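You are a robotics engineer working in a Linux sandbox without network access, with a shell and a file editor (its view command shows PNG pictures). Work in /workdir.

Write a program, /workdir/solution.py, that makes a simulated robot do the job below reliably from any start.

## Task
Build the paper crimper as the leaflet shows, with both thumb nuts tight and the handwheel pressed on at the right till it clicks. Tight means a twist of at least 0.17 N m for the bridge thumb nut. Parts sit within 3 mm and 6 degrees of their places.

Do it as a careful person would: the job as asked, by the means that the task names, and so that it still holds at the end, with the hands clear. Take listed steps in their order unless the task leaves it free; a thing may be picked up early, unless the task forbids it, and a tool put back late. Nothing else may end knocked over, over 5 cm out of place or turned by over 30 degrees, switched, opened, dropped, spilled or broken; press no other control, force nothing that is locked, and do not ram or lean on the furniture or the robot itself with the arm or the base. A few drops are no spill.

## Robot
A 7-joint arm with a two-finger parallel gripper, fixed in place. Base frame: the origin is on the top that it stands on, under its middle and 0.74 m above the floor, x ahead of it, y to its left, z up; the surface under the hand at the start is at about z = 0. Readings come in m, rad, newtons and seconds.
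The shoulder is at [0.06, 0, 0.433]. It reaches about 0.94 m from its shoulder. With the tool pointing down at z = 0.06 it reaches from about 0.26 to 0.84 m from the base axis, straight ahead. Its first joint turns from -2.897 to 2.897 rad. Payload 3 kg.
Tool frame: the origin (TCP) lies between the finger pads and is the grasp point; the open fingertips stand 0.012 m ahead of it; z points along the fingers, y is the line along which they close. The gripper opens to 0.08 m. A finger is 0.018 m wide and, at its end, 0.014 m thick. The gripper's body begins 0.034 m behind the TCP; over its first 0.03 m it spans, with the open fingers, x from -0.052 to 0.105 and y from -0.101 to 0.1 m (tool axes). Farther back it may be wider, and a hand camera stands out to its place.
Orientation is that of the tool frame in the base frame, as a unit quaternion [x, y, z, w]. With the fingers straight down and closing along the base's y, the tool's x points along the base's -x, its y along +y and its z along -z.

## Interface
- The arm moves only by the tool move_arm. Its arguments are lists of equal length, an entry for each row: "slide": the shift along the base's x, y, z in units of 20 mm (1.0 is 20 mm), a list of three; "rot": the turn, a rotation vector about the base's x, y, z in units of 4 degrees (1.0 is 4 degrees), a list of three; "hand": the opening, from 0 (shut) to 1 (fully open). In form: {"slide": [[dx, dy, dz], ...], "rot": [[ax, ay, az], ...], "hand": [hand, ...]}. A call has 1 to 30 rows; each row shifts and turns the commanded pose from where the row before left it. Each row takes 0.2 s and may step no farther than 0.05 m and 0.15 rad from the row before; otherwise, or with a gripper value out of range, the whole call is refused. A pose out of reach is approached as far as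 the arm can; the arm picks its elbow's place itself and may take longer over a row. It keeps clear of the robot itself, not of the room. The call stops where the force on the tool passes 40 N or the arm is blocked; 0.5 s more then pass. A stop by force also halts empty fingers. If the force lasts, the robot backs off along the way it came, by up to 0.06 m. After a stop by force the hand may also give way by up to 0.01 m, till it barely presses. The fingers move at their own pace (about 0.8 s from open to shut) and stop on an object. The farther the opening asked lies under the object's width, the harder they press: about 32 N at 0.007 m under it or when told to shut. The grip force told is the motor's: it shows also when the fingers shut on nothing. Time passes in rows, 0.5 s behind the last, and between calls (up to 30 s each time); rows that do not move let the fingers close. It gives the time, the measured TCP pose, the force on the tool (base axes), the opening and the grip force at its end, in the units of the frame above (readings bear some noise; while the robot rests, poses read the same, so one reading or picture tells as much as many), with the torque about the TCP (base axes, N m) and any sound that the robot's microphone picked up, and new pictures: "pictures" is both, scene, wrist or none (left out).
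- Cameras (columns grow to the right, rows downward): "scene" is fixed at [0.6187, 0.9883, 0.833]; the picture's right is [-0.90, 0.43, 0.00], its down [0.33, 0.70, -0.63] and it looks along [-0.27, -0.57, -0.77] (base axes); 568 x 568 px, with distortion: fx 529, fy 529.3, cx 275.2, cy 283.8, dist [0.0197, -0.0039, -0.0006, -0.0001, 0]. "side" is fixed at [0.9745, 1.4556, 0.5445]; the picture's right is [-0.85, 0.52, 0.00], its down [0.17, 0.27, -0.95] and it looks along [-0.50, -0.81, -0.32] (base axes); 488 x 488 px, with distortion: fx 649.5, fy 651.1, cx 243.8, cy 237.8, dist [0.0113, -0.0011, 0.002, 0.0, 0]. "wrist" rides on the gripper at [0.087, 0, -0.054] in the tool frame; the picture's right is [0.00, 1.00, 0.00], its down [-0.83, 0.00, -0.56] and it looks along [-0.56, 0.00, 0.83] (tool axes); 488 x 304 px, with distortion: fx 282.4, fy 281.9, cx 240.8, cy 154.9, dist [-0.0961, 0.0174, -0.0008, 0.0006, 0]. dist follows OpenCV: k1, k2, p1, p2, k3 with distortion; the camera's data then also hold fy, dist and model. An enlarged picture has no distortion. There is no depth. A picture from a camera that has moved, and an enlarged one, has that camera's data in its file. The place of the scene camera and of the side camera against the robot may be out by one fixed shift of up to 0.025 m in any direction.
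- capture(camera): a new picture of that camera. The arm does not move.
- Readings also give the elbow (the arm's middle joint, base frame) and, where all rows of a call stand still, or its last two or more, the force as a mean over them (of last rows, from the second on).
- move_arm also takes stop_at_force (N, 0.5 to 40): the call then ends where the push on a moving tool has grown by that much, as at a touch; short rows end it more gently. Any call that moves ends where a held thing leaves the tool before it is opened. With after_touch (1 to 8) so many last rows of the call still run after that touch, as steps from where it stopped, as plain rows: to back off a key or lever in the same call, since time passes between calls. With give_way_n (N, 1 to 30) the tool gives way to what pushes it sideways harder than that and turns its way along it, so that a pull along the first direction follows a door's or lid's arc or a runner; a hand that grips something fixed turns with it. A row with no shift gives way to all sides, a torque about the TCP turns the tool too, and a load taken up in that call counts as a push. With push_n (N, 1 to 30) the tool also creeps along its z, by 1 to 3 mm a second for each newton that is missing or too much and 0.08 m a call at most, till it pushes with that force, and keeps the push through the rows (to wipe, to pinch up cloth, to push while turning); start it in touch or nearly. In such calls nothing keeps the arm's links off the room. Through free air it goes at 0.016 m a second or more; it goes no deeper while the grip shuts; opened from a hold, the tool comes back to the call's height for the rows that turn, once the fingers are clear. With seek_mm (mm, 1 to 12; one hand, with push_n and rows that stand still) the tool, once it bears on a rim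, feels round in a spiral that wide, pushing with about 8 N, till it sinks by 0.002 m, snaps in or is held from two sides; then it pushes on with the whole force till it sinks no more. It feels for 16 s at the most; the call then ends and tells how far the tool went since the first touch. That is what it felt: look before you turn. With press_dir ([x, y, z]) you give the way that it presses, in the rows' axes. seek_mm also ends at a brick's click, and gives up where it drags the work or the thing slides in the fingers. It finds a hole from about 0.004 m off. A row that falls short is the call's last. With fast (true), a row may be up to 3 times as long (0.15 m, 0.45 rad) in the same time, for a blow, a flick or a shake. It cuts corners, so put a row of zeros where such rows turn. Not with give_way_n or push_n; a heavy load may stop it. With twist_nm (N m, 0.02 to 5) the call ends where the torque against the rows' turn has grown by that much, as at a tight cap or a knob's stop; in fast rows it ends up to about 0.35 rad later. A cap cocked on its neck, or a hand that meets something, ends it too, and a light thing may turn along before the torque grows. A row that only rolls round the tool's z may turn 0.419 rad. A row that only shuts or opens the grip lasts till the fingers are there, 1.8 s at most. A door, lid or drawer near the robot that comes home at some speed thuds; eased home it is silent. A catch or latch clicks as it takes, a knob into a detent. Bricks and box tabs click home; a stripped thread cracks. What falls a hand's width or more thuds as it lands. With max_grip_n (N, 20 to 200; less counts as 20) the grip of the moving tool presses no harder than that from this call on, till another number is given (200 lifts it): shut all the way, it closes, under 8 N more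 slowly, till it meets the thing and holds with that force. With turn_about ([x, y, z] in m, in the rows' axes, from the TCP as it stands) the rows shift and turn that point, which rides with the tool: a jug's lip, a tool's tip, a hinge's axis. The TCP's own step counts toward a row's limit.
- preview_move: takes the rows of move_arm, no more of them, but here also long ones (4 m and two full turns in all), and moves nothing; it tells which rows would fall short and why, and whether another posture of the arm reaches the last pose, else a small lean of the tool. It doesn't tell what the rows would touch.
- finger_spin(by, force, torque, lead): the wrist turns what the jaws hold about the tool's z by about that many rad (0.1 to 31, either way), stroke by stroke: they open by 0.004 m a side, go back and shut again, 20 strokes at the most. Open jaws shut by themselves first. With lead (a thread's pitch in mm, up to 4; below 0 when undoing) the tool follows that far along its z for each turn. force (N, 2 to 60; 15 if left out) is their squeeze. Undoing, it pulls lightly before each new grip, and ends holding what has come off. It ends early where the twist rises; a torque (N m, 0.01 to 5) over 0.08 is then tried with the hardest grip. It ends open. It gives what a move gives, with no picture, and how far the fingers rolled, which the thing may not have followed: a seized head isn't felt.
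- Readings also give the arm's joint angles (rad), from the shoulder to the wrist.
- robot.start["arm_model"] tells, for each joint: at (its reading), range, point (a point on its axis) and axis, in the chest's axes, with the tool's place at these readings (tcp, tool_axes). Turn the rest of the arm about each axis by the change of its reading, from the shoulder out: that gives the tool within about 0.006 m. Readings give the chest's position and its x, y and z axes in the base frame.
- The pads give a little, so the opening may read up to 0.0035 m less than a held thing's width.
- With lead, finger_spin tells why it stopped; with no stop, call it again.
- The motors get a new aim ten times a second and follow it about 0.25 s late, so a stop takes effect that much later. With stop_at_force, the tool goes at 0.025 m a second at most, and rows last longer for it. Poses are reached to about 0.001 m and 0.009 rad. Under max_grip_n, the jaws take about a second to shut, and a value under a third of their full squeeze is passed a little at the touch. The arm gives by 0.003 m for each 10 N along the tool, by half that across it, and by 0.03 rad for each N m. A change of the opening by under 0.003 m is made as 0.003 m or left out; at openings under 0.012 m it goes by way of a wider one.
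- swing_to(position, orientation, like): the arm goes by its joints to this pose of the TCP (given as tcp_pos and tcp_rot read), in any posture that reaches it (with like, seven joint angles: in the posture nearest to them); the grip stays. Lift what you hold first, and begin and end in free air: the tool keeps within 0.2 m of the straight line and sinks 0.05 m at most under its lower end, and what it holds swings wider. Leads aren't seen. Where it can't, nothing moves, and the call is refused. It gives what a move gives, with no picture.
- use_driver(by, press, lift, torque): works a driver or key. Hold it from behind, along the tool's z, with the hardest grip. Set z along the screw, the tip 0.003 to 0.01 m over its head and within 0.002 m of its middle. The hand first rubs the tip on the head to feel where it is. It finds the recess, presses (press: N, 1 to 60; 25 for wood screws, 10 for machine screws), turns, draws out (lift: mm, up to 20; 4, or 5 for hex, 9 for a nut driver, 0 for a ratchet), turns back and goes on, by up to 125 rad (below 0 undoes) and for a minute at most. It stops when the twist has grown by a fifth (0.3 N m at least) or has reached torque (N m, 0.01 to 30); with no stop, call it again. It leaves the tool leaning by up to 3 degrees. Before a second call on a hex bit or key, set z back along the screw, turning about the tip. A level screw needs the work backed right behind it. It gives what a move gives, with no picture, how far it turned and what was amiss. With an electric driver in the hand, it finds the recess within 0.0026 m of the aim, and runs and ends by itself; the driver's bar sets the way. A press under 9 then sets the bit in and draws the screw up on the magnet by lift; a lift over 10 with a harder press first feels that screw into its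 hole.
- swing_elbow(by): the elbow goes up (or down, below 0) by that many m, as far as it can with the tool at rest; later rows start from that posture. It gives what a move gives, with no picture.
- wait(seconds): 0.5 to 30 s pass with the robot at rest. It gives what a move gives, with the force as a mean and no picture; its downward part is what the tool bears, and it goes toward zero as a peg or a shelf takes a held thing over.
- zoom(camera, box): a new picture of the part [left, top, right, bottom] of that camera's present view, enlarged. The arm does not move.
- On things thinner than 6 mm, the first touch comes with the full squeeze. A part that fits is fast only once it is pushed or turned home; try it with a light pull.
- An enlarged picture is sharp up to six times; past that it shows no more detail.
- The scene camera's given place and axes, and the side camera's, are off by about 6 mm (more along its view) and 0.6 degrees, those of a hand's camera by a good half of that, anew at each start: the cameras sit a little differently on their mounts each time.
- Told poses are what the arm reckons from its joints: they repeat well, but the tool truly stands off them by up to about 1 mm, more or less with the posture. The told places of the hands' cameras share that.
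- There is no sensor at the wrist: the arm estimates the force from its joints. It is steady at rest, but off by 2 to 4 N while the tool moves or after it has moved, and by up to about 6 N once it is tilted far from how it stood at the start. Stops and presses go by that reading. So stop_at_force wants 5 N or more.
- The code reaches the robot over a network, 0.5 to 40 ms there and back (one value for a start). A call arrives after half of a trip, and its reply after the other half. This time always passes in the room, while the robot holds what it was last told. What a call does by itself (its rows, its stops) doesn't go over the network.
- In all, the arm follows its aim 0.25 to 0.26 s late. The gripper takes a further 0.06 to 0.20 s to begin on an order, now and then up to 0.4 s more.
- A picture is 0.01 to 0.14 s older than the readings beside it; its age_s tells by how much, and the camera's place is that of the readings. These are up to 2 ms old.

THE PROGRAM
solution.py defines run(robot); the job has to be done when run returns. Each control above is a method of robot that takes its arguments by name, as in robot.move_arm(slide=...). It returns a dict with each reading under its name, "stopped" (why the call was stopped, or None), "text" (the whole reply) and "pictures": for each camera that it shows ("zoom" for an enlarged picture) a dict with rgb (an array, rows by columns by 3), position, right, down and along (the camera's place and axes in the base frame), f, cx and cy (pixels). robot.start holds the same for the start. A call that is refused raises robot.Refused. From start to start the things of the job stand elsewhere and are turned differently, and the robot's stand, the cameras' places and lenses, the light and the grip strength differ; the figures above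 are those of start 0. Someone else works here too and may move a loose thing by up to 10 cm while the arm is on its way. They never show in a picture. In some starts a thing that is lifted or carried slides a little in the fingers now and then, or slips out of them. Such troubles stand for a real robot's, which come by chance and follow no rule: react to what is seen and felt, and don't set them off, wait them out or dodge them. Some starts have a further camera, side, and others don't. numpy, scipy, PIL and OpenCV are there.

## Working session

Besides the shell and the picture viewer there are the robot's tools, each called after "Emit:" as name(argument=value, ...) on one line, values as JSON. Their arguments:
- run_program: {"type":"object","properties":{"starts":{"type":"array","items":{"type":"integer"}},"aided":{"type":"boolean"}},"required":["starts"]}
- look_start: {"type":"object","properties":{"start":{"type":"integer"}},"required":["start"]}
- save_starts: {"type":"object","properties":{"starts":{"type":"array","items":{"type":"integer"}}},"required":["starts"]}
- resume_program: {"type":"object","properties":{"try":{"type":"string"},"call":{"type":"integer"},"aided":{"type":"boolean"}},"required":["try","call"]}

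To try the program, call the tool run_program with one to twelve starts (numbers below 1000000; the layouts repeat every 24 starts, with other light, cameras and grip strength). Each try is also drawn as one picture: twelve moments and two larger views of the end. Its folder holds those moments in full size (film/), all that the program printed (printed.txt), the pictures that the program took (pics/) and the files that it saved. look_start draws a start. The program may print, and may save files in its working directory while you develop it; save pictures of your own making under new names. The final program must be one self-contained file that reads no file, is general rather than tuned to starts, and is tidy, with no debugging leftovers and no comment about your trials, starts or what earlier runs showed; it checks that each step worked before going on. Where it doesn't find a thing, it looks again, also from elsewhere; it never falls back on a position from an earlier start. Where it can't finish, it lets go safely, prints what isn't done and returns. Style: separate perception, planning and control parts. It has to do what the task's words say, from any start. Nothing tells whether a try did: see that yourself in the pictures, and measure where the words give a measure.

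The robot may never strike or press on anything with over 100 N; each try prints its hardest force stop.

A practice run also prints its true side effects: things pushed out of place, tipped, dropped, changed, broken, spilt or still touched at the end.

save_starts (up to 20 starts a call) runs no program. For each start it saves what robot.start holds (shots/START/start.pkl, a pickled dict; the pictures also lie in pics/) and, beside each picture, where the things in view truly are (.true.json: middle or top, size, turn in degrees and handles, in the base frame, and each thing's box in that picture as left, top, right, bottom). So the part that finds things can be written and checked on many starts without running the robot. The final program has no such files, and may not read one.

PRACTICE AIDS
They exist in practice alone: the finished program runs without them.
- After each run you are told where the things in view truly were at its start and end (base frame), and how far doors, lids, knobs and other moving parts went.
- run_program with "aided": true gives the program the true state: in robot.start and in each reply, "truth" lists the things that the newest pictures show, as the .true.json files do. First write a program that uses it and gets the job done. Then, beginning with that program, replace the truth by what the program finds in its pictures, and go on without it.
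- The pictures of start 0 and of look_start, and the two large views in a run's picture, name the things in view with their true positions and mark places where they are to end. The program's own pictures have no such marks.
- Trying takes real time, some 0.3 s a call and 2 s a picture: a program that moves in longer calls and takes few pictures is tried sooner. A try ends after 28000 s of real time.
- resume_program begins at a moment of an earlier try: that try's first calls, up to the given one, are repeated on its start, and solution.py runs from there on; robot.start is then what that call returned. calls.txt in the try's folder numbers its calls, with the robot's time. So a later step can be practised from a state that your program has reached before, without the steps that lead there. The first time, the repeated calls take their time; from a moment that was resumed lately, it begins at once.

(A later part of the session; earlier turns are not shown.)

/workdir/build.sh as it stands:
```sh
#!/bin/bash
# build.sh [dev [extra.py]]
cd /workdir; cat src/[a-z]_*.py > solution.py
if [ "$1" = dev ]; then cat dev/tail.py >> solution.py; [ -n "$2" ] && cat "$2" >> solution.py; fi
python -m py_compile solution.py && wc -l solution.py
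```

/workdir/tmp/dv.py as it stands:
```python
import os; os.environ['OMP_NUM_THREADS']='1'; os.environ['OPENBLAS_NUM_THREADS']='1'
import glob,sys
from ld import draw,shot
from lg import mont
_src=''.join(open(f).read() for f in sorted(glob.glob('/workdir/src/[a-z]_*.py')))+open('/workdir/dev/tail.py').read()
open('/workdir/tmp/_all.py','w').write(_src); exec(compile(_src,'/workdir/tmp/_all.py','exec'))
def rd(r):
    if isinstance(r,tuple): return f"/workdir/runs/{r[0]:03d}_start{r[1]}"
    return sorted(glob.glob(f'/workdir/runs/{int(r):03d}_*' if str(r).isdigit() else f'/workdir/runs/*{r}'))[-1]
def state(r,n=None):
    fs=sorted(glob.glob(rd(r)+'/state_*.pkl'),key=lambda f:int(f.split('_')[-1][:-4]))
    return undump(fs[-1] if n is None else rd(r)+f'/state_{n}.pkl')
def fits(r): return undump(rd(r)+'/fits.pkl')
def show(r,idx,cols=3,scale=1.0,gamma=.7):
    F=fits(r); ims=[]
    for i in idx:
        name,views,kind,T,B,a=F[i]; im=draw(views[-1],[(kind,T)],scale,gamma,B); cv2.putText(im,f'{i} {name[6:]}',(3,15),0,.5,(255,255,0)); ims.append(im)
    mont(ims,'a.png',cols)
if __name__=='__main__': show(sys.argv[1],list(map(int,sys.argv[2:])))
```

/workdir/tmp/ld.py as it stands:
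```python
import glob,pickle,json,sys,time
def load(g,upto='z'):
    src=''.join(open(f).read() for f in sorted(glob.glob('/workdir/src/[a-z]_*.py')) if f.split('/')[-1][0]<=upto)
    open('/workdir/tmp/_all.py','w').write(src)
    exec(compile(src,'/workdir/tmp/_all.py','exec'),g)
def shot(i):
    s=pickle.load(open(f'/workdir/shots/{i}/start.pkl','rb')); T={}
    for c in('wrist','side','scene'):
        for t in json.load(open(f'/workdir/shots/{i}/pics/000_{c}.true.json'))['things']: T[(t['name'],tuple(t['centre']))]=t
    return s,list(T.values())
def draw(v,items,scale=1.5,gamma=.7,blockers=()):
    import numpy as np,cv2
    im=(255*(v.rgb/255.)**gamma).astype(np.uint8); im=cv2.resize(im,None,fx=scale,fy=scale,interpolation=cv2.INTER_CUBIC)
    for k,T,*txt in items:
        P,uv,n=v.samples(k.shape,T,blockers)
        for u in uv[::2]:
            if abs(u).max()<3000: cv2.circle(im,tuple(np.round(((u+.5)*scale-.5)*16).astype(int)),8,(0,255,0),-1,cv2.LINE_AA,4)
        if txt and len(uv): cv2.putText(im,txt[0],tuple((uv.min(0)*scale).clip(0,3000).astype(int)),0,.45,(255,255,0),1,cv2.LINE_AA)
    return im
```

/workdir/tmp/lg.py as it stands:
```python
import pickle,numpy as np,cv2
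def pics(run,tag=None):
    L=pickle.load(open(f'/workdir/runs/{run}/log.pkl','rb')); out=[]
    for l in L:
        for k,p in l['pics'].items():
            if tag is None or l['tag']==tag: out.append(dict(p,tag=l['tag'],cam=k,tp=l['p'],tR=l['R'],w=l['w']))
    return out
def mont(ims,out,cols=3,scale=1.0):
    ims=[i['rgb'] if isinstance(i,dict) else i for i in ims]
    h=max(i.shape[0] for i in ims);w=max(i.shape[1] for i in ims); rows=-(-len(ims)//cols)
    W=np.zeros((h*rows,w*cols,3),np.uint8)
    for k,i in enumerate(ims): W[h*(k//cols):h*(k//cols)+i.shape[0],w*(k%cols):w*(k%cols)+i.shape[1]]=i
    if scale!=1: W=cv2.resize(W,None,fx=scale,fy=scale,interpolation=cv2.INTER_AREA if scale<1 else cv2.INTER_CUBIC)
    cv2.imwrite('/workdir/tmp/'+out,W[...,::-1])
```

View /workdir/tmp/a.png

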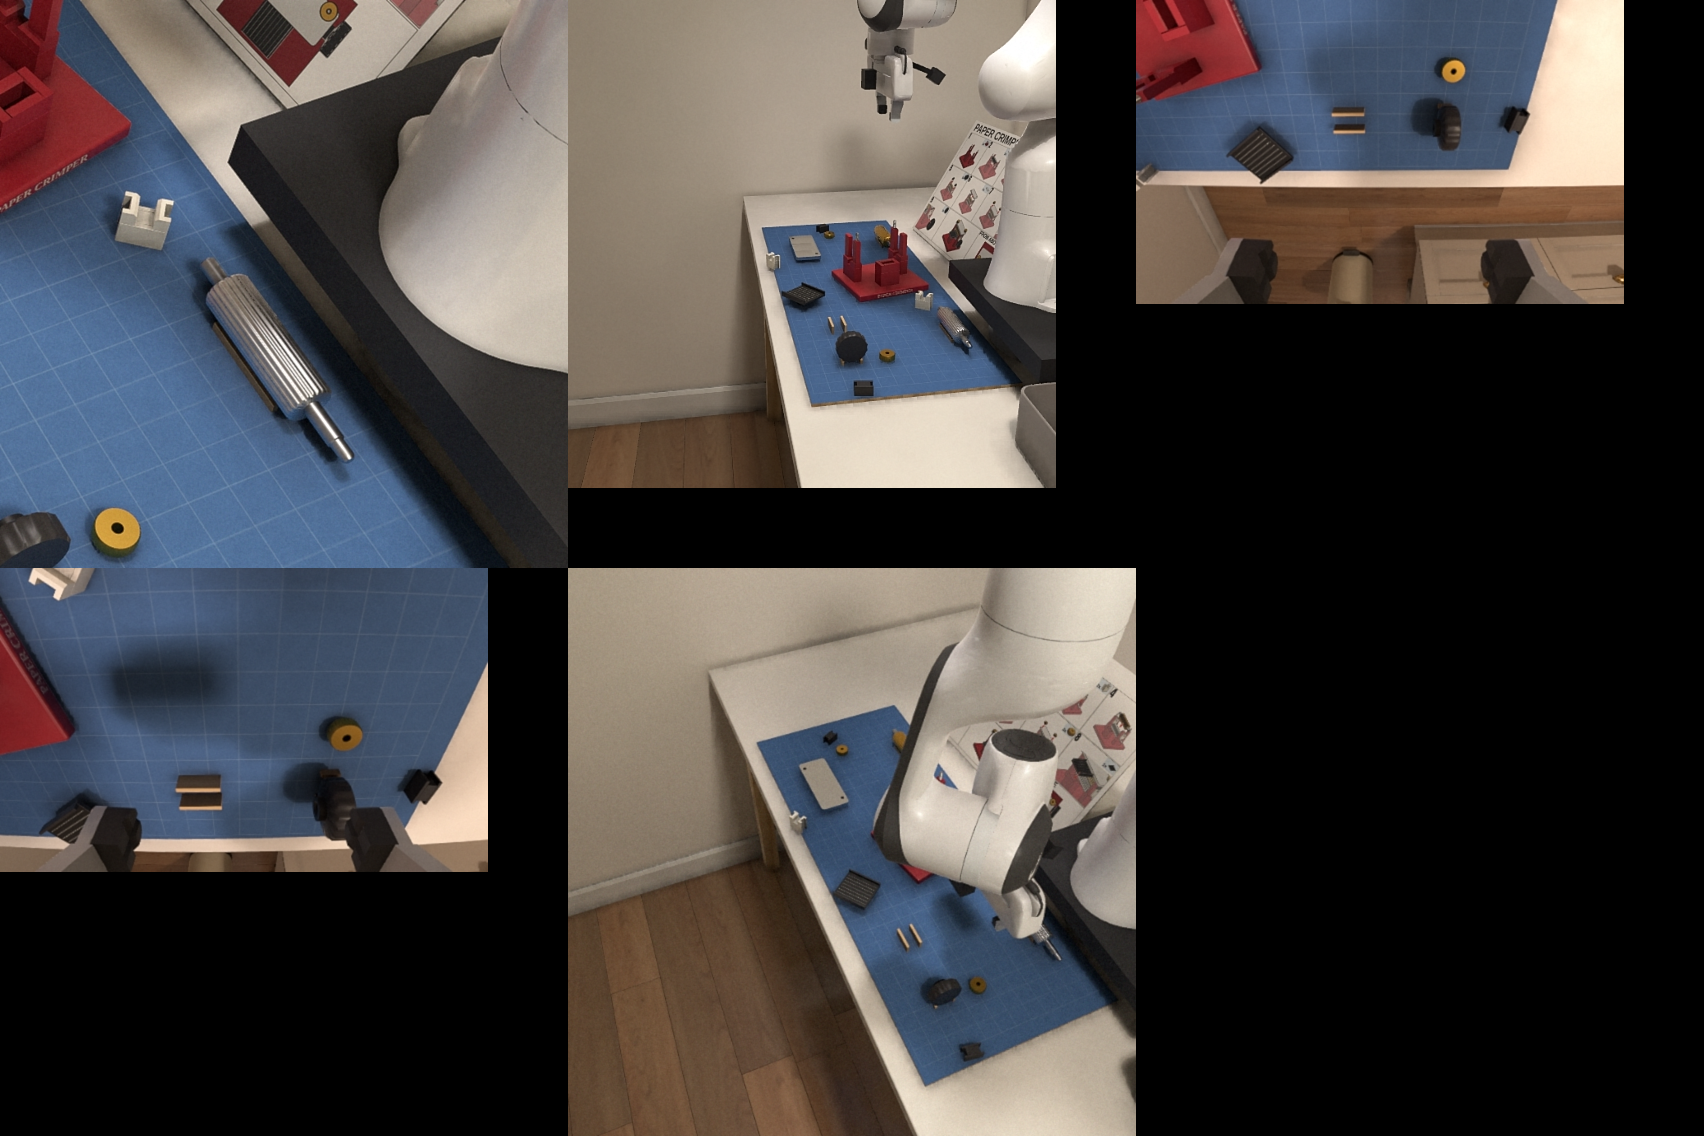

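```bash
cd /workdir; ./build.sh dev
```

```text
2564 solution.py
```

Emit:
run_program(starts=[0,3,4,6,7,8,10,11])

```text
start 0: the program ran to its end; ended at 1383 s after 655 calls; force stops 0; side effects: none; picture: runs/031_start0/film.png
truly, at the start (base frame, m): paper crimper frame middle [0.342, 0.498, 0.064], turned 9.0 degrees; silver drive roller middle [0.216, 0.723, 0.024], turned -5.0 degrees; gold top roller middle [0.231, 0.275, 0.024], turned 2.0 degrees; white bearing block middle [0.465, 0.4, 0.02], turned 78.0 degrees; black pressure block middle [0.17, 0.42, 0.013], turned -132.0 degrees; white bearing block middle [0.264, 0.701, 0.02], turned 0.0 degrees; black pressure block middle [0.148, 0.484, 0.008], turned -177.0 degrees; silver bridge middle [0.42, 0.302, 0.017], turned 92.0 degrees; black feed plate middle [0.432, 0.698, 0.019], turned 59.0 degrees; bridge thumb nut middle [0.36, 0.177, 0.012], turned -131.0 degrees; bridge thumb nut middle [0.277, 0.75, 0.012], turned -144.0 degrees; black handwheel middle [0.404, 0.777, 0.034], turned -88.0 degrees
truly, at the end (base frame, m): paper crimper frame middle [0.323, 0.493, 0.064], turned 10.0 degrees; silver drive roller middle [0.327, 0.512, 0.056], turned 100.0 degrees; gold top roller middle [0.32, 0.51, 0.084], turned 100.0 degrees; white bearing block middle [0.369, 0.519, 0.076], turned -170.0 degrees; black pressure block middle [0.369, 0.519, 0.098], turned -170.0 degrees; white bearing block middle [0.269, 0.502, 0.076], turned 10.0 degrees; black pressure block middle [0.27, 0.502, 0.098], turned 10.0 degrees; silver bridge middle [0.319, 0.511, 0.11], turned -170.0 degrees; black feed plate middle [0.329, 0.462, 0.063], turned -170.0 degrees; bridge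 thumb nut middle [0.367, 0.538, 0.119], turned 134.0 degrees; bridge thumb nut middle [0.273, 0.483, 0.119], turned 106.0 degrees; black handwheel middle [0.396, 0.523, 0.056], turned -80.0 degrees; paper crimper leaflet middle [-0.01, 0.528, 0.133], turned 93.0 degrees; blue project board middle [0.33, 0.498, 0.011], turned 92.0 degrees
Setback: the thumb nut has left the jaws.
Setback: the thumb nut has left the jaws.
Setback: the handwheel jams.
Setback: the handwheel needs another grip.
The paper crimper is built.
calls 655 sim 1382.6 cpu 262 wall 1992

start 3: the program ran to its end; ended at 1056 s after 448 calls; force stops 0; side effects: none; picture: runs/031_start3/film.png
truly, at the start (base frame, m): paper crimper frame middle [0.51, -0.185, 0.064], turned -93.0 degrees; silver drive roller middle [0.701, -0.161, 0.024], turned -111.0 degrees; gold top roller middle [0.254, -0.169, 0.024], turned -94.0 degrees; white bearing block middle [0.155, -0.274, 0.02], turned -95.0 degrees; black pressure block middle [0.345, -0.431, 0.014], turned 16.0 degrees; white bearing block middle [0.714, -0.247, 0.02], turned 3.0 degrees; black pressure block middle [0.748, -0.407, 0.014], turned 78.0 degrees; silver bridge middle [0.277, -0.358, 0.017], turned 1.0 degrees; black feed plate middle [0.575, -0.363, 0.019], turned -168.0 degrees; bridge thumb nut middle [0.155, -0.317, 0.012], turned 22.0 degrees; bridge thumb nut middle [0.789, -0.276, 0.012], turned 170.0 degrees; black handwheel middle [0.753, -0.35, 0.034], turned 178.0 degrees; paper crimper leaflet middle [0.441, 0.042, 0.133], turned 8.0 degrees
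truly, at the end (base frame, m): paper crimper frame middle [0.51, -0.185, 0.064], turned -93.0 degrees; silver drive roller middle [0.527, -0.193, 0.056], turned -3.0 degrees; gold top roller middle [0.528, -0.186, 0.084], turned -3.0 degrees; white bearing block middle [0.53, -0.135, 0.076], turned 87.0 degrees; black pressure block middle [0.525, -0.236, 0.098], turned 87.0 degrees; white bearing block middle [0.525, -0.237, 0.076], turned -93.0 degrees; black pressure block middle [0.53, -0.135, 0.098], turned 88.0 degrees; silver bridge middle [0.527, -0.186, 0.11], turned 88.0 degrees; black feed plate middle [0.478, -0.183, 0.063], turned 87.0 degrees; bridge thumb nut middle [0.511, -0.134, 0.119], turned 41.0 degrees; bridge thumb nut middle [0.544, -0.238, 0.119], turned -6.0 degrees; black handwheel middle [0.523, -0.263, 0.056], turned 177.0 degrees; paper crimper leaflet middle [0.441, 0.042, 0.133], turned 8.0 degrees
Setback: the jaws didn't get round the black pressure block.
The paper crimper is built.
calls 448 sim 1056.4 cpu 177 wall 1544

start 4: the program ran to its end; ended at 977 s after 407 calls; force stops 0; side effects: none; picture: runs/031_start4/film.png
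truly, at the start (base frame, m): paper crimper frame middle [0.326, 0.471, 0.064], turned 88.0 degrees; silver drive roller middle [0.235, 0.702, 0.024], turned -9.0 degrees; gold top roller middle [0.222, 0.254, 0.024], turned -1.0 degrees; white bearing block middle [0.482, 0.284, 0.02], turned 37.0 degrees; black pressure block middle [0.227, 0.36, 0.014], turned -24.0 degrees; white bearing block middle [0.201, 0.48, 0.02], turned -164.0 degrees; black pressure block middle [0.396, 0.702, 0.014], turned 112.0 degrees; silver bridge middle [0.412, 0.268, 0.017], turned 88.0 degrees; black feed plate middle [0.46, 0.614, 0.019], turned -80.0 degrees; bridge thumb nut middle [0.28, 0.232, 0.012], turned 23.0 degrees; bridge thumb nut middle [0.264, 0.802, 0.012], turned 128.0 degrees; black handwheel middle [0.427, 0.744, 0.034], turned -92.0 degrees; paper crimper leaflet middle [-0.02, 0.49, 0.133], turned 105.0 degrees
truly, at the end (base frame, m): paper crimper frame middle [0.326, 0.471, 0.064], turned 88.0 degrees; silver drive roller middle [0.308, 0.478, 0.056], turned -2.0 degrees; gold top roller middle [0.308, 0.471, 0.084], turned -1.0 degrees; white bearing block middle [0.307, 0.42, 0.076], turned 89.0 degrees; black pressure block middle [0.31, 0.522, 0.098], turned -92.0 degrees; white bearing block middle [0.31, 0.522, 0.076], turned 89.0 degrees; black pressure block middle [0.306, 0.42, 0.098], turned 88.0 degrees; silver bridge middle [0.308, 0.47, 0.11], turned 88.0 degrees; black feed plate middle [0.358, 0.47, 0.063], turned -91.0 degrees; bridge thumb nut middle [0.291, 0.523, 0.119], turned -81.0 degrees; bridge thumb nut middle [0.326, 0.42, 0.119], turned 134.0 degrees; black handwheel middle [0.311, 0.548, 0.056], turned 178.0 degrees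; paper crimper leaflet middle [-0.02, 0.49, 0.133], turned 105.0 degrees
The paper crimper is built.
calls 407 sim 977.4 cpu 150 wall 1449

start 6: the program ran to its end; ended at 1021 s after 455 calls; force stops 0; side effects: none; picture: runs/031_start6/film.png
truly, at the start (base frame, m): paper crimper frame middle [0.481, 0.141, 0.064], turned 94.0 degrees; silver drive roller middle [0.592, 0.366, 0.024], turned -55.0 degrees; gold top roller middle [0.276, 0.05, 0.024], turned -44.0 degrees; white bearing block middle [0.308, -0.097, 0.02], turned -11.0 degrees; black pressure block middle [0.266, -0.032, 0.014], turned 51.0 degrees; white bearing block middle [0.677, 0.278, 0.02], turned -45.0 degrees; black pressure block middle [0.788, 0.344, 0.014], turned -174.0 degrees; silver bridge middle [0.424, -0.071, 0.017], turned 45.0 degrees; black feed plate middle [0.686, 0.191, 0.02], turned 45.0 degrees; bridge thumb nut middle [0.251, -0.091, 0.012], turned -86.0 degrees; bridge thumb nut middle [0.636, 0.332, 0.012], turned -44.0 degrees; black handwheel middle [0.761, 0.266, 0.034], turned -136.0 degrees; paper crimper leaflet middle [0.312, 0.365, 0.133], turned 53.0 degrees; blue project board middle [0.509, 0.127, 0.011], turned 45.0 degrees
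truly, at the end (base frame, m): paper crimper frame middle [0.481, 0.141, 0.064], turned 94.0 degrees; silver drive roller middle [0.462, 0.147, 0.056], turned -176.0 degrees; gold top roller middle [0.464, 0.139, 0.084], turned 4.0 degrees; white bearing block middle [0.46, 0.19, 0.076], turned 94.0 degrees; black pressure block middle [0.467, 0.088, 0.098], turned 95.0 degrees; white bearing block middle [0.467, 0.088, 0.076], turned -86.0 degrees; black pressure block middle [0.459, 0.19, 0.098], turned 94.0 degrees; silver bridge middle [0.464, 0.14, 0.11], turned 95.0 degrees; black feed plate middle [0.514, 0.144, 0.063], turned -85.0 degrees; bridge thumb nut middle [0.486, 0.09, 0.119], turned -65.0 degrees; bridge thumb nut middle [0.44, 0.189, 0.119], turned 39.0 degrees; black handwheel middle [0.457, 0.216, 0.056], turned -176.0 degrees; paper crimper leaflet middle [0.312, 0.365, 0.133], turned 53.0 degrees
Setback: the silver drive roller has left the jaws.
The paper crimper is built.
calls 455 sim 1020.9 cpu 180 wall 1519

start 7: the program ran to its end; ended at 974 s after 400 calls; force stops 0; side effects: none; picture: runs/031_start7/film.png
truly, at the start (base frame, m): paper crimper frame middle [0.46, 0.167, 0.064], turned 145.0 degrees; silver drive roller middle [0.602, 0.373, 0.024], turned -56.0 degrees; gold top roller middle [0.292, 0.049, 0.024], turned -41.0 degrees; white bearing block middle [0.319, 0.137, 0.02], turned -62.0 degrees; black pressure block middle [0.435, 0.045, 0.014], turned -132.0 degrees; white bearing block middle [0.55, 0.276, 0.02], turned 72.0 degrees; black pressure block middle [0.83, 0.327, 0.014], turned -35.0 degrees; silver bridge middle [0.444, -0.068, 0.017], turned 46.0 degrees; black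 feed plate middle [0.684, 0.144, 0.019], turned 91.0 degrees; bridge thumb nut middle [0.35, -0.071, 0.012], turned -105.0 degrees; bridge thumb nut middle [0.768, 0.41, 0.012], turned 175.0 degrees; black handwheel middle [0.772, 0.277, 0.034], turned -136.0 degrees; blue project board middle [0.524, 0.132, 0.011], turned 46.0 degrees
truly, at the end (base frame, m): paper crimper frame middle [0.459, 0.167, 0.064], turned 145.0 degrees; silver drive roller middle [0.444, 0.157, 0.056], turned 55.0 degrees; gold top roller middle [0.45, 0.152, 0.084], turned -125.0 degrees; white bearing block middle [0.491, 0.123, 0.076], turned -35.0 degrees; black pressure block middle [0.491, 0.123, 0.098], turned -35.0 degrees; white bearing block middle [0.407, 0.181, 0.076], turned 145.0 degrees; black pressure block middle [0.408, 0.182, 0.098], turned 146.0 degrees; silver bridge middle [0.449, 0.153, 0.11], turned 146.0 degrees; black feed plate middle [0.478, 0.194, 0.063], turned 146.0 degrees; bridge thumb nut middle [0.502, 0.139, 0.119], turned -96.0 degrees; bridge thumb nut middle [0.397, 0.166, 0.119], turned 39.0 degrees; black handwheel middle [0.386, 0.197, 0.056], turned -125.0 degrees; paper crimper leaflet middle [0.378, 0.421, 0.133], turned 40.0 degrees; blue project board middle [0.524, 0.132, 0.011], turned 46.0 degrees
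Setback: the feed plate isn't where it was.
The paper crimper is built.
calls 400 sim 973.9 cpu 163 wall 1490

start 8: the program ran to its end; ended at 993 s after 400 calls; force stops 0; side effects: none; picture: runs/031_start8/film.png
truly, at the start (base frame, m): paper crimper frame middle [0.563, 0.062, 0.064], turned -43.0 degrees; silver drive roller middle [0.615, 0.362, 0.024], turned -52.0 degrees; gold top roller middle [0.29, 0.054, 0.024], turned -45.0 degrees; white bearing block middle [0.386, 0.113, 0.02], turned -59.0 degrees; black pressure block middle [0.389, -0.159, 0.014], turned 134.0 degrees; white bearing block middle [0.561, 0.437, 0.014], turned 51.0 degrees; black pressure block middle [0.785, 0.376, 0.014], turned 39.0 degrees; silver bridge middle [0.436, -0.07, 0.017], turned 43.0 degrees; black feed plate middle [0.45, 0.204, 0.019], turned -175.0 degrees; bridge thumb nut middle [0.368, -0.055, 0.012], turned -108.0 degrees; bridge thumb nut middle [0.751, 0.335, 0.012], turned -56.0 degrees; black handwheel middle [0.781, 0.257, 0.034], turned -134.0 degrees; paper crimper leaflet middle [0.325, 0.406, 0.133], turned 41.0 degrees
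truly, at the end (base frame, m): paper crimper frame middle [0.563, 0.062, 0.064], turned -43.0 degrees; silver drive roller middle [0.58, 0.069, 0.056], turned -133.0 degrees; gold top roller middle [0.576, 0.074, 0.084], turned -133.0 degrees; white bearing block middle [0.612, 0.04, 0.076], turned -43.0 degrees; black pressure block middle [0.538, 0.109, 0.098], turned 137.0 degrees; white bearing block middle [0.537, 0.109, 0.076], turned -43.0 degrees; black pressure block middle [0.612, 0.04, 0.098], turned -43.0 degrees; silver bridge middle [0.575, 0.074, 0.11], turned 137.0 degrees; black feed plate middle [0.541, 0.038, 0.063], turned 137.0 degrees; bridge thumb nut middle [0.625, 0.054, 0.119], turned -175.0 degrees; bridge thumb nut middle [0.525, 0.095, 0.119], turned -45.0 degrees; black handwheel middle [0.631, 0.022, 0.056], turned 47.0 degrees
The paper crimper is built.
calls 400 sim 993.4 cpu 146 wall 1497

start 10: the program ran to its end; ended at 976 s after 401 calls; force stops 0; side effects: none; picture: runs/031_start10/film.png
truly, at the start (base frame, m): paper crimper frame middle [0.353, 0.429, 0.064], turned -26.0 degrees; silver drive roller middle [0.23, 0.633, 0.024], turned -11.0 degrees; gold top roller middle [0.212, 0.186, 0.024], turned -4.0 degrees; white bearing block middle [0.47, 0.125, 0.02], turned -10.0 degrees; black pressure block middle [0.421, 0.098, 0.014], turned 168.0 degrees; white bearing block middle [0.206, 0.39, 0.02], turned -91.0 degrees; black pressure block middle [0.171, 0.594, 0.012], turned 79.0 degrees; silver bridge middle [0.403, 0.198, 0.017], turned 88.0 degrees; black feed plate middle [0.345, 0.757, 0.019], turned 162.0 degrees; bridge thumb nut middle [0.337, 0.142, 0.012], turned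 -147.0 degrees; bridge thumb nut middle [0.391, 0.617, 0.012], turned -82.0 degrees; black handwheel middle [0.422, 0.674, 0.034], turned -91.0 degrees; blue project board middle [0.331, 0.401, 0.011], turned 88.0 degrees; paper crimper leaflet middle [-0.019, 0.455, 0.133], turned 100.0 degrees
truly, at the end (base frame, m): paper crimper frame middle [0.353, 0.429, 0.064], turned -26.0 degrees; silver drive roller middle [0.367, 0.441, 0.056], turned -116.0 degrees; gold top roller middle [0.361, 0.445, 0.084], turned -116.0 degrees; white bearing block middle [0.407, 0.423, 0.076], turned -26.0 degrees; black pressure block middle [0.407, 0.423, 0.098], turned 154.0 degrees; white bearing block middle [0.315, 0.467, 0.076], turned -26.0 degrees; black pressure block middle [0.315, 0.467, 0.098], turned -26.0 degrees; silver bridge middle [0.361, 0.445, 0.11], turned 155.0 degrees; black feed plate middle [0.339, 0.399, 0.063], turned 154.0 degrees; bridge thumb nut middle [0.307, 0.45, 0.119], turned -53.0 degrees; bridge thumb nut middle [0.415, 0.439, 0.119], turned 13.0 degrees; black handwheel middle [0.43, 0.41, 0.056], turned 64.0 degrees
Setback: the silver drive roller has left the jaws.
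The paper crimper is built.
calls 401 sim 976.0 cpu 168 wall 1413

start 11: the program ran to its end; ended at 956 s after 401 calls; force stops 0; side effects: none; picture: runs/031_start11/film.png
truly, at the start (base frame, m): paper crimper frame middle [0.431, -0.4, 0.064], turned -20.0 degrees; silver drive roller middle [0.643, -0.208, 0.024], turned 89.0 degrees; gold top roller middle [0.195, -0.193, 0.024], turned -93.0 degrees; white bearing block middle [0.099, -0.363, 0.02], turned 134.0 degrees; black pressure block middle [0.326, -0.168, 0.014], turned -79.0 degrees; white bearing block middle [0.756, -0.325, 0.02], turned 100.0 degrees; black pressure block middle [0.497, -0.174, 0.014], turned 141.0 degrees; silver bridge middle [0.209, -0.384, 0.017], turned -2.0 degrees; black feed plate middle [0.589, -0.422, 0.019], turned -95.0 degrees; bridge thumb nut middle [0.088, -0.244, 0.012], turned 132.0 degrees; bridge thumb nut middle [0.739, -0.267, 0.012], turned 125.0 degrees; black handwheel middle [0.685, -0.399, 0.034], turned 116.0 degrees
truly, at the end (base frame, m): paper crimper frame middle [0.431, -0.4, 0.064], turned -20.0 degrees; silver drive roller middle [0.444, -0.386, 0.056], turned -110.0 degrees; gold top roller middle [0.437, -0.383, 0.084], turned -110.0 degrees; white bearing block middle [0.389, -0.365, 0.076], turned 160.0 degrees; black pressure block middle [0.389, -0.366, 0.098], turned 160.0 degrees; white bearing block middle [0.485, -0.401, 0.076], turned 160.0 degrees; black pressure block middle [0.485, -0.402, 0.098], turned 160.0 degrees; silver bridge middle [0.437, -0.384, 0.11], turned -20.0 degrees; black feed plate middle [0.42, -0.43, 0.063], turned 160.0 degrees; bridge thumb nut middle [0.383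, -0.384, 0.119], turned 127.0 degrees; bridge thumb nut middle [0.491, -0.383, 0.119], turned -84.0 degrees; black handwheel middle [0.509, -0.411, 0.056], turned 70.0 degrees; blue project board middle [0.411, -0.311, 0.011], turned -2.0 degrees
The paper crimper is built.
calls 401 sim 955.5 cpu 146 wall 1390
```

```bash
cd /workdir; cp solution.py bak/solution_031_dev.py; rm -rf bak/src4; cp -r src bak/src4; ./dt 31 0 200 | sed -n '/===== 10/,$p' | head -130
```

```text
#434 t1020 do ===== 10 handwheel
  #438 [136] loose handwheel q0.76 (s0.64 c0.93 v1.00) d-0.5 0.4 1.8 -0.2 2.7 0.1 at [403.1 777.4  33.8]
  #438 [137] loose handwheel q0.24 (s0.25 c0.56 v1.00) d1.2 0.7 10.5 22.2 -21.5 108.2 at [406.5 771.5  28.7]
  #438 [138] loose handwheel q0.25 (s0.27 c0.56 v1.00) d0.6 3.7 6.0 14.6 16.3 -84.8 at [405.6 774.7  24. ]
  #442 [139] loose handwheel q0.70 (s0.58 c0.90 v1.00) d0.2 0.1 0.5 -0.0 -0.0 0.1 at [403.3 777.5  34.3]
#442 t1034 take handwheel p-30 r0 w50 [-5.  9.] c7.8
#448 t1044 put_down 
  #449 [140] held handwheel q0.61 (s0.54 c0.99 v0.72) d-0.5 0.6 -0.7 0.1 0.4 -0.0
  #453 [141] held handwheel q0.66 (s0.60 c1.00 v0.75) d0.0 -0.5 0.0 -0.0 0.1 -0.0
  #459 [142] loose handwheel q0.73 (s0.60 c0.94 v1.00) d0.4 2.5 0.0 -0.0 -0.0 0.4 at [343.2 341.3  30.8]
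  #459 [143] loose handwheel q0.75 (s0.63 c0.94 v1.00) d-0.0 0.0 -0.0 1.8 -0.8 -0.0 at [336.2 345.3  30.8]
  #459 [144] loose handwheel q0.46 (s0.30 c0.94 v1.00) d0.3 -2.7 4.9 1.1 -10.8 -4.3 at [332.  351.4  25.3]
  #459 [145] loose handwheel q0.56 (s0.35 c0.92 v1.00) d0.8 -0.6 4.0 0.1 -12.5 1.9 at [337.6 346.   24.6]
  #463 [146] loose handwheel q0.66 (s0.52 c0.93 v1.00) d0.1 -0.2 0.3 -0.0 0.0 0.0 at [336.4 345.1  31.1]
#463 t1069 take handwheel p-30 r0 w50 [-0.  6.] c1.7
  #472 [147] frame frame q0.67 (s0.67 c0.71 v0.80) d-0.3 0.2 0.3 0.1 -0.1 -0.4
  #473 [148] held handwheel q0.64 (s0.58 c1.00 v0.67) d-0.0 -0.1 -0.0 0.0 -0.0 -0.0
  #475 [149] held handwheel q0.72 (s0.64 c1.00 v0.66) d0.1 -0.3 0.2 -0.1 -0.0 -0.0
  #476 [150] frame frame q0.88 (s0.81 c0.96 v0.23) d2.7 0.2 -0.1 0.2 0.1 0.2
  #478 [151] held handwheel q0.68 (s0.59 c1.00 v0.64) d0.0 -0.3 0.0 -0.0 -0.0 -0.0
  #479 [152] frame frame q0.89 (s0.83 c0.96 v0.22) d0.0 0.2 0.1 0.1 0.0 -0.1
#480 t1103 enter 
  #503 [153] held handwheel q0.63 (s0.55 c1.00 v0.66) d-0.2 0.4 -0.3 -0.0 0.1 0.1
  #504 [154] frame frame q0.45 (s0.46 c0.63 v0.22) d0.8 -1.0 0.0 -0.1 0.0 1.1
  #506 [155] held handwheel q0.64 (s0.55 c1.00 v0.66) d0.1 0.1 0.1 -0.0 -0.1 0.1
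  #507 [156] frame frame q0.47 (s0.48 c0.63 v0.22) d-0.4 0.0 -0.1 -0.0 -0.0 0.0
#508 t1134 enter 
#531 t1159 put_down 
  #532 [157] held handwheel q0.60 (s0.53 c1.00 v0.66) d0.1 -0.1 0.1 -0.0 -0.0 0.1
  #535 [158] held handwheel q0.66 (s0.57 c1.00 v0.67) d-0.1 0.4 -0.1 -0.0 0.0 0.0
Setback: the handwheel jams.
#538 t1175 do ===== 10 handwheel
  #541 [159] loose handwheel q0.73 (s0.61 c0.95 v1.00) d-0.5 0.6 -0.0 -0.0 -0.0 -0.9 at [342.3 339.4  30.8]
  #541 [160] loose handwheel q0.36 (s0.21 c0.93 v1.00) d-0.9 0.7 -1.3 2.0 3.5 -12.0 at [336.4 347.7  18. ]
  #541 [161] loose handwheel q0.57 (s0.38 c0.92 v1.00) d0.1 -1.2 3.4 -28.3 7.7 170.8 at [343.2 340.   23.3]
  #545 [162] loose handwheel q0.66 (s0.52 c0.93 v1.00) d0.2 -0.2 0.6 -0.0 0.0 0.0 at [342.6 339.1  31.4]
#545 t1182 take handwheel p-30 r0 w50 [-0.  6.] c1.7
  #554 [163] frame frame q0.32 (s0.28 c0.61 v0.81) d-1.5 -0.3 0.0 0.0 0.0 -0.1
#554 t1195 confirm_frame 
  #559 [164] frame frame q0.68 (s0.68 c0.71 v0.80) d-0.9 1.4 0.3 -0.0 -0.1 -0.3
  #560 [165] held handwheel q0.60 (s0.52 c0.99 v0.73) d3.0 -0.1 4.5 0.0 3.1 0.1
  #562 [166] held handwheel q0.63 (s0.52 c0.99 v0.79) d1.5 -0.3 2.3 0.0 0.6 -0.1
  #563 [167] frame frame q0.86 (s0.79 c0.92 v0.23) d2.3 0.2 0.1 0.0 0.1 0.2
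  #565 [168] held handwheel q0.61 (s0.49 c0.99 v0.79) d0.0 0.1 -0.0 0.0 0.0 0.0
  #566 [169] frame frame q0.87 (s0.81 c0.93 v0.23) d0.6 0.2 -0.1 -0.0 0.0 -0.0
#567 t1240 enter 
  #590 [170] held handwheel q0.47 (s0.42 c0.87 v0.86) d7.3 0.2 -1.4 -0.1 27.5 0.1
#591 t1270 put_down 
  #592 [171] held handwheel q0.54 (s0.48 c0.93 v0.84) d-0.2 0.3 -0.3 -0.0 -3.6 -0.1
  #596 [172] held handwheel q0.59 (s0.49 c0.98 v0.98) d0.5 0.3 2.0 -0.7 25.6 -0.3
Setback: the handwheel needs another grip.
#599 t1287 do ===== 10 handwheel
  #602 [173] loose handwheel q0.52 (s0.24 c0.97 v1.00) d-8.4 -8.7 -0.0 -0.0 -0.0 -59.7 at [332.9 250.   18. ]
  #602 [174] loose handwheel q0.40 (s0.23 c0.90 v1.00) d5.1 -0.0 4.4 -8.8 19.6 1.6 at [328.9 245.   35.7]
  #602 [175] loose handwheel q0.77 (s0.62 c0.99 v1.00) d-0.1 -0.0 0.1 -0.3 1.5 -7.4 at [334.2 251.8  18. ]
  #602 [176] loose handwheel q0.57 (s0.31 c0.97 v1.00) d-0.4 0.7 1.4 -0.5 5.0 155.7 at [332.7 250.3  18. ]
  #606 [177] loose handwheel q0.76 (s0.63 c0.96 v1.00) d-0.2 -0.2 0.5 -0.1 0.0 1.1 at [334.1 251.6  18.5]
#606 t1296 take handwheel p-30 r0 w50 [ 0. 10.] c3.2
#612 t1305 put_down 
  #613 [178] held handwheel q0.78 (s0.71 c0.98 v1.00) d0.1 -0.3 0.2 0.0 -0.1 -0.0
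  #617 [179] held handwheel q0.59 (s0.48 c0.96 v1.00) d2.5 0.3 -1.8 0.2 -2.6 -0.1
  #618 move_arm {'stop_at_force': 7} z0.0357 f[0.8, -1.6, 1.7] w0.0491  row 17: the force on the tool changed by a 
  #623 [180] loose handwheel q0.80 (s0.70 c0.94 v1.00) d3.5 -5.9 0.0 -0.0 -0.0 2.8 at [337.  248.6  30.8]
  #623 [181] loose handwheel q0.80 (s0.70 c0.94 v1.00) d0.1 0.1 -0.6 1.7 1.1 0.0 at [337.  248.6  30.8]
  #623 [182] loose handwheel q0.29 (s0.25 c0.66 v1.00) d-1.5 -1.4 10.4 -51.2 -8.0 -155.3 at [336.4 243.4  27.6]
  #623 [183] loose handwheel q0.29 (s0.24 c0.66 v1.00) d0.8 -1.5 4.1 -0.9 23.7 13.3 at [333.1 242.5  21.2]
  #627 [184] loose handwheel q0.76 (s0.64 c0.93 v1.00) d0.1 -0.3 0.4 0.0 -0.0 -0.1 at [337.1 248.3  31.2]
#627 t1331 take handwheel p10 r15 w50 [-0.  6.] c3.1
  #637 [185] frame frame q0.14 (s0.37 c0.17 v0.44) d-0.2 0.0 0.1 -0.3 -0.1 0.5
#637 t1348 confirm_frame 
  #641 [186] frame frame q0.15 (s0.39 c0.17 v0.44) d-0.2 -0.1 0.1 -0.3 -0.1 0.8
  #642 [187] held handwheel q0.72 (s0.67 c1.00 v0.84) d0.0 0.4 0.1 0.0 0.2 -0.0
  #645 [188] frame frame q0.00 (s0.00 c0.00 v0.00) d0.0 0.0 0.0 0.0 0.0 0.0
#646 t1369 enter 
  #650 move_arm {} z0.062 f[2.9, 1.9, 2.4] w0.049  None heard: snap
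  #654 [189] seated handwheel q0.58 (s0.37 c0.92 v0.27) d-1.7 0.5 -1.4 -0.2 0.2 -3.5
#654 t1379 finish 
The paper crimper is built.
calls 655 sim 1382.6 cpu 262 wall 1992
```

```bash
cd /workdir; cat tmp/l1.py; python tmp/l1.py runs/031_start0 479 503 | cut -c1-150;  python tmp/l1.py runs/031_start0 566 590 | cut -c1-150; python tmp/l1.py runs/031_start0 645 653 | cut -c1-150; cd tmp; python -c "
from dv import *
show((31,0),[147,150,152,154,167,185,186,189],4,0.8)"
```

```text
import pickle,sys,numpy as np
L=pickle.load(open(sys.argv[1]+'/log.pkl','rb'))
for i in range(int(sys.argv[2]),int(sys.argv[3])):
    n,kw,o=L[i-1]
    if isinstance(o,str) or 'tcp_pos' not in o: print(i,n); continue
    rot=np.radians(4*np.array(kw.get('rot',[[0,0,0]]))).sum(0)
    print(i,n[:5],len(kw.get('rot',[])),f"rz{rot[2]:.2f}",'h%.2f'%kw.get('hand',[9])[0],'t',o.get('time_s'),'z',o['tcp_pos'][2],'q7',o['joint angles'][6],'T',o['ft_torque'],'F',o['ft_force'],'w',o['gripper_width'],'g',o['grasp_force'],str(o['stopped'])[11:30],o.get('heard') or '')
479 zoom
480 move_ 2 rz-0.01 h0.00 t 1102.9 z 0.0614 q7 -2.525 T [0.2, -0.09, -0.28] F [-0.1, -0.7, -0.7] w 0.049 g 31.9  
481 move_ 11 rz0.00 h0.00 t 1105.6 z 0.0619 q7 -2.524 T [0.16, 0.0, -0.24] F [1.7, -0.3, -1.4] w 0.049 g 31.8  
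482 move_ 1 rz0.00 h0.00 t 1106.3 z 0.062 q7 -2.522 T [0.15, -0.05, -0.22] F [5.1, 1.0, -2.0] w 0.049 g 31.9  
483 move_ 1 rz0.00 h0.00 t 1107.0 z 0.0624 q7 -2.522 T [0.11, -0.03, -0.25] F [8.0, 3.1, -3.1] w 0.049 g 32.2  
484 move_ 1 rz0.00 h0.00 t 1107.7 z 0.0624 q7 -2.522 T [0.1, -0.01, -0.23] F [9.1, 2.2, -2.6] w 0.049 g 32.2  
485 move_ 1 rz0.00 h0.00 t 1108.4 z 0.0628 q7 -2.52 T [0.15, -0.06, -0.25] F [13.6, 4.1, -4.7] w 0.049 g 32.3  
486 move_ 1 rz0.00 h0.00 t 1109.1 z 0.0635 q7 -2.524 T [0.16, -0.09, -0.21] F [16.6, 5.2, -5.4] w 0.049 g 32.3  
487 move_ 1 rz0.00 h0.00 t 1109.8 z 0.064 q7 -2.524 T [0.13, -0.09, -0.17] F [19.3, 7.1, -6.8] w 0.049 g 31.5  
488 move_ 1 rz0.00 h0.00 t 1110.5 z 0.064 q7 -2.522 T [0.15, -0.08, -0.16] F [20.6, 6.4, -6.1] w 0.049 g 31.8  
489 move_ 1 rz0.00 h0.00 t 1111.3 z 0.0641 q7 -2.536 T [0.2, -0.1, -0.2] F [24.3, 8.2, -7.4] w 0.049 g 32.0  
490 move_ 1 rz0.00 h0.00 t 1112.0 z 0.0641 q7 -2.536 T [0.18, -0.1, -0.18] F [25.7, 7.9, -7.5] w 0.049 g 32.0  
491 move_ 1 rz0.00 h0.00 t 1112.7 z 0.0643 q7 -2.534 T [0.21, -0.04, -0.14] F [27.4, 7.3, -7.2] w 0.049 g 32.3  
492 move_ 1 rz0.00 h0.00 t 1113.4 z 0.0645 q7 -2.534 T [0.25, -0.03, -0.12] F [26.5, 6.7, -7.1] w 0.049 g 32.3  
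493 move_ 1 rz0.00 h0.00 t 1114.1 z 0.0645 q7 -2.534 T [0.28, -0.01, -0.12] F [28.4, 7.1, -6.6] w 0.049 g 32.2  
494 move_ 1 rz0.00 h0.00 t 1114.8 z 0.0646 q7 -2.534 T [0.28, -0.06, -0.12] F [28.0, 7.2, -6.2] w 0.049 g 31.8  
495 move_ 1 rz0.00 h0.00 t 1115.5 z 0.0641 q7 -2.532 T [0.26, -0.01, -0.22] F [15.1, 6.3, -3.5] w 0.049 g 31.7  
496 move_ 1 rz0.00 h0.00 t 1116.2 z 0.0643 q7 -2.532 T [0.26, -0.08, -0.22] F [17.6, 6.6, -4.8] w 0.049 g 32.7  
497 move_ 1 rz0.00 h0.00 t 1116.9 z 0.0647 q7 -2.531 T [0.26, -0.15, -0.25] F [21.4, 7.7, -4.0] w 0.049 g 32.0  
498 move_ 1 rz0.00 h0.00 t 1117.6 z 0.0648 q7 -2.531 T [0.25, -0.22, -0.22] F [23.8, 9.6, -5.3] w 0.049 g 32.3  
499 move_ 1 rz0.00 h0.00 t 1118.3 z 0.0649 q7 -2.529 T [0.24, -0.26, -0.21] F [25.3, 8.9, -5.2] w 0.049 g 30.9  
500 move_ 1 rz0.00 h0.00 t 1119.1 z 0.0642 q7 -2.531 T [0.26, -0.15, -0.08] F [18.8, 2.5, -1.5] w 0.049 g 31.7  
501 move_ 6 rz0.00 h0.00 t 1120.8 z 0.0625 q7 -2.532 T [0.14, -0.1, -0.05] F [3.9, -0.1, -0.4] w 0.049 g 31.7  
502 move_ 9 rz-0.00 h0.00 t 1123.1 z 0.0605 q7 -2.538 T [0.17, 0.0, -0.24] F [0.0, -1.9, -0.5] w 0.049 g 31.7  
566 zoom
567 move_ 2 rz-0.00 h0.00 t 1240.0 z 0.0687 q7 -2.789 T [0.1, -0.05, -0.18] F [0.5, 0.0, -0.5] w 0.0485 g 30.8  
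568 move_ 11 rz-0.00 h0.00 t 1242.7 z 0.0685 q7 -2.798 T [0.22, 0.04, -0.09] F [3.6, 0.5, -2.0] w 0.0485 g 30.6  
569 move_ 1 rz0.00 h0.00 t 1243.4 z 0.0687 q7 -2.798 T [0.26, -0.03, -0.11] F [6.4, 0.7, -2.4] w 0.0485 g 30.0  
570 move_ 1 rz0.00 h0.00 t 1244.1 z 0.0697 q7 -2.789 T [0.14, -0.15, -0.18] F [9.7, 3.1, -2.8] w 0.0485 g 30.0  
571 move_ 1 rz0.00 h0.00 t 1244.8 z 0.0697 q7 -2.789 T [0.14, -0.19, -0.16] F [11.2, 3.0, -2.6] w 0.0485 g 29.8  
572 move_ 1 rz0.00 h0.00 t 1245.5 z 0.07 q7 -2.789 T [0.14, -0.17, -0.2] F [13.9, 4.2, -3.1] w 0.0485 g 30.5  
573 move_ 1 rz0.00 h0.00 t 1246.2 z 0.0704 q7 -2.789 T [0.12, -0.21, -0.23] F [15.8, 5.5, -4.3] w 0.0485 g 30.1  
574 move_ 1 rz0.00 h0.00 t 1247.0 z 0.0704 q7 -2.789 T [0.14, -0.19, -0.23] F [17.0, 4.4, -3.2] w 0.0485 g 30.1  
575 move_ 1 rz0.00 h0.00 t 1247.7 z 0.0705 q7 -2.789 T [0.13, -0.23, -0.25] F [19.8, 6.5, -4.3] w 0.0485 g 30.2  
576 move_ 1 rz0.00 h0.00 t 1248.4 z 0.0715 q7 -2.789 T [0.17, -0.25, -0.27] F [21.9, 6.6, -2.4] w 0.0486 g 31.4  
577 move_ 1 rz0.00 h0.00 t 1249.1 z 0.0729 q7 -2.789 T [0.21, -0.17, -0.33] F [20.2, 1.4, 3.9] w 0.0487 g 30.7  
578 move_ 1 rz0.00 h0.00 t 1249.8 z 0.0744 q7 -2.787 T [0.26, -0.13, -0.34] F [18.3, -2.0, 6.9] w 0.0487 g 31.5  
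579 move_ 1 rz0.00 h0.00 t 1250.5 z 0.0745 q7 -2.787 T [0.25, -0.14, -0.35] F [18.1, -2.8, 8.7] w 0.0485 g 30.7  
580 move_ 1 rz0.00 h0.00 t 1251.2 z 0.0747 q7 -2.787 T [0.28, -0.22, -0.36] F [20.7, -1.1, 6.6] w 0.0485 g 30.1  
581 move_ 1 rz0.00 h0.00 t 1251.9 z 0.0751 q7 -2.787 T [0.26, -0.26, -0.37] F [21.5, -1.1, 7.3] w 0.0485 g 31.0  
582 move_ 1 rz0.00 h0.00 t 1252.6 z 0.0759 q7 -2.787 T [0.24, -0.22, -0.35] F [20.4, -1.5, 8.5] w 0.0485 g 30.6  
583 move_ 1 rz0.00 h0.00 t 1253.3 z 0.0764 q7 -2.787 T [0.22, -0.27, -0.35] F [21.1, -1.2, 9.5] w 0.0486 g 30.5  
584 move_ 1 rz0.00 h0.00 t 1254.0 z 0.0766 q7 -2.787 T [0.19, -0.26, -0.35] F [22.1, -2.6, 11.5] w 0.0485 g 30.9  
585 move_ 1 rz0.00 h0.00 t 1254.8 z 0.0768 q7 -2.787 T [0.19, -0.3, -0.31] F [22.7, -1.8, 10.9] w 0.0485 g 30.7  
586 move_ 1 rz0.00 h0.00 t 1255.5 z 0.0768 q7 -2.787 T [0.2, -0.28, -0.3] F [25.7, 0.2, 9.4] w 0.0485 g 30.3  
587 move_ 1 rz0.00 h0.00 t 1256.2 z 0.0768 q7 -2.789 T [0.23, -0.27, -0.3] F [28.8, 2.5, 7.7] w 0.0485 g 30.7  
588 move_ 11 rz0.00 h0.00 t 1258.9 z 0.0756 q7 -2.786 T [-0.01, -0.13, -0.15] F [5.6, -2.8, 14.3] w 0.0485 g 30.6  
589 move_ 7 rz0.00 h0.00 t 1260.8 z 0.0614 q7 -2.787 T [0.08, -0.16, -0.14] F [0.9, -0.2, -0.6] w 0.0485 g 30.3  
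645 zoom
646 move_ 2 rz0.00 h0.00 t 1369.4 z 0.0626 q7 0.705 T [0.26, -0.02, -0.16] F [0.3, -0.7, 0.6] w 0.049 g 32.0  
647 move_ 11 rz0.00 h0.00 t 1372.1 z 0.0619 q7 0.709 T [0.16, -0.04, -0.12] F [0.5, 0.9, 2.5] w 0.049 g 32.0  
648 move_ 1 rz0.00 h0.00 t 1372.8 z 0.0618 q7 0.71 T [0.21, 0.0, -0.13] F [0.9, 1.7, 3.3] w 0.049 g 31.5  
649 move_ 1 rz0.00 h0.00 t 1373.5 z 0.0619 q7 0.712 T [0.23, 0.02, -0.13] F [2.6, 1.7, 2.5] w 0.049 g 32.5  
650 move_ 1 rz0.00 h0.00 t 1374.2 z 0.062 q7 0.714 T [0.27, -0.13, -0.14] F [2.9, 1.9, 2.4] w 0.049 g 31.7  snap
651 move_ 1 rz0.00 h0.00 t 1374.9 z 0.0624 q7 0.716 T [0.26, -0.13, -0.15] F [0.9, 1.5, 3.6] w 0.049 g 32.1  
652 move_ 2 rz0.00 h0.75 t 1376.0 z 0.0608 q7 0.714 T [0.19, -0.07, -0.03] F [0.2, -0.2, 0.9] w 0.06 g 0.1  
```

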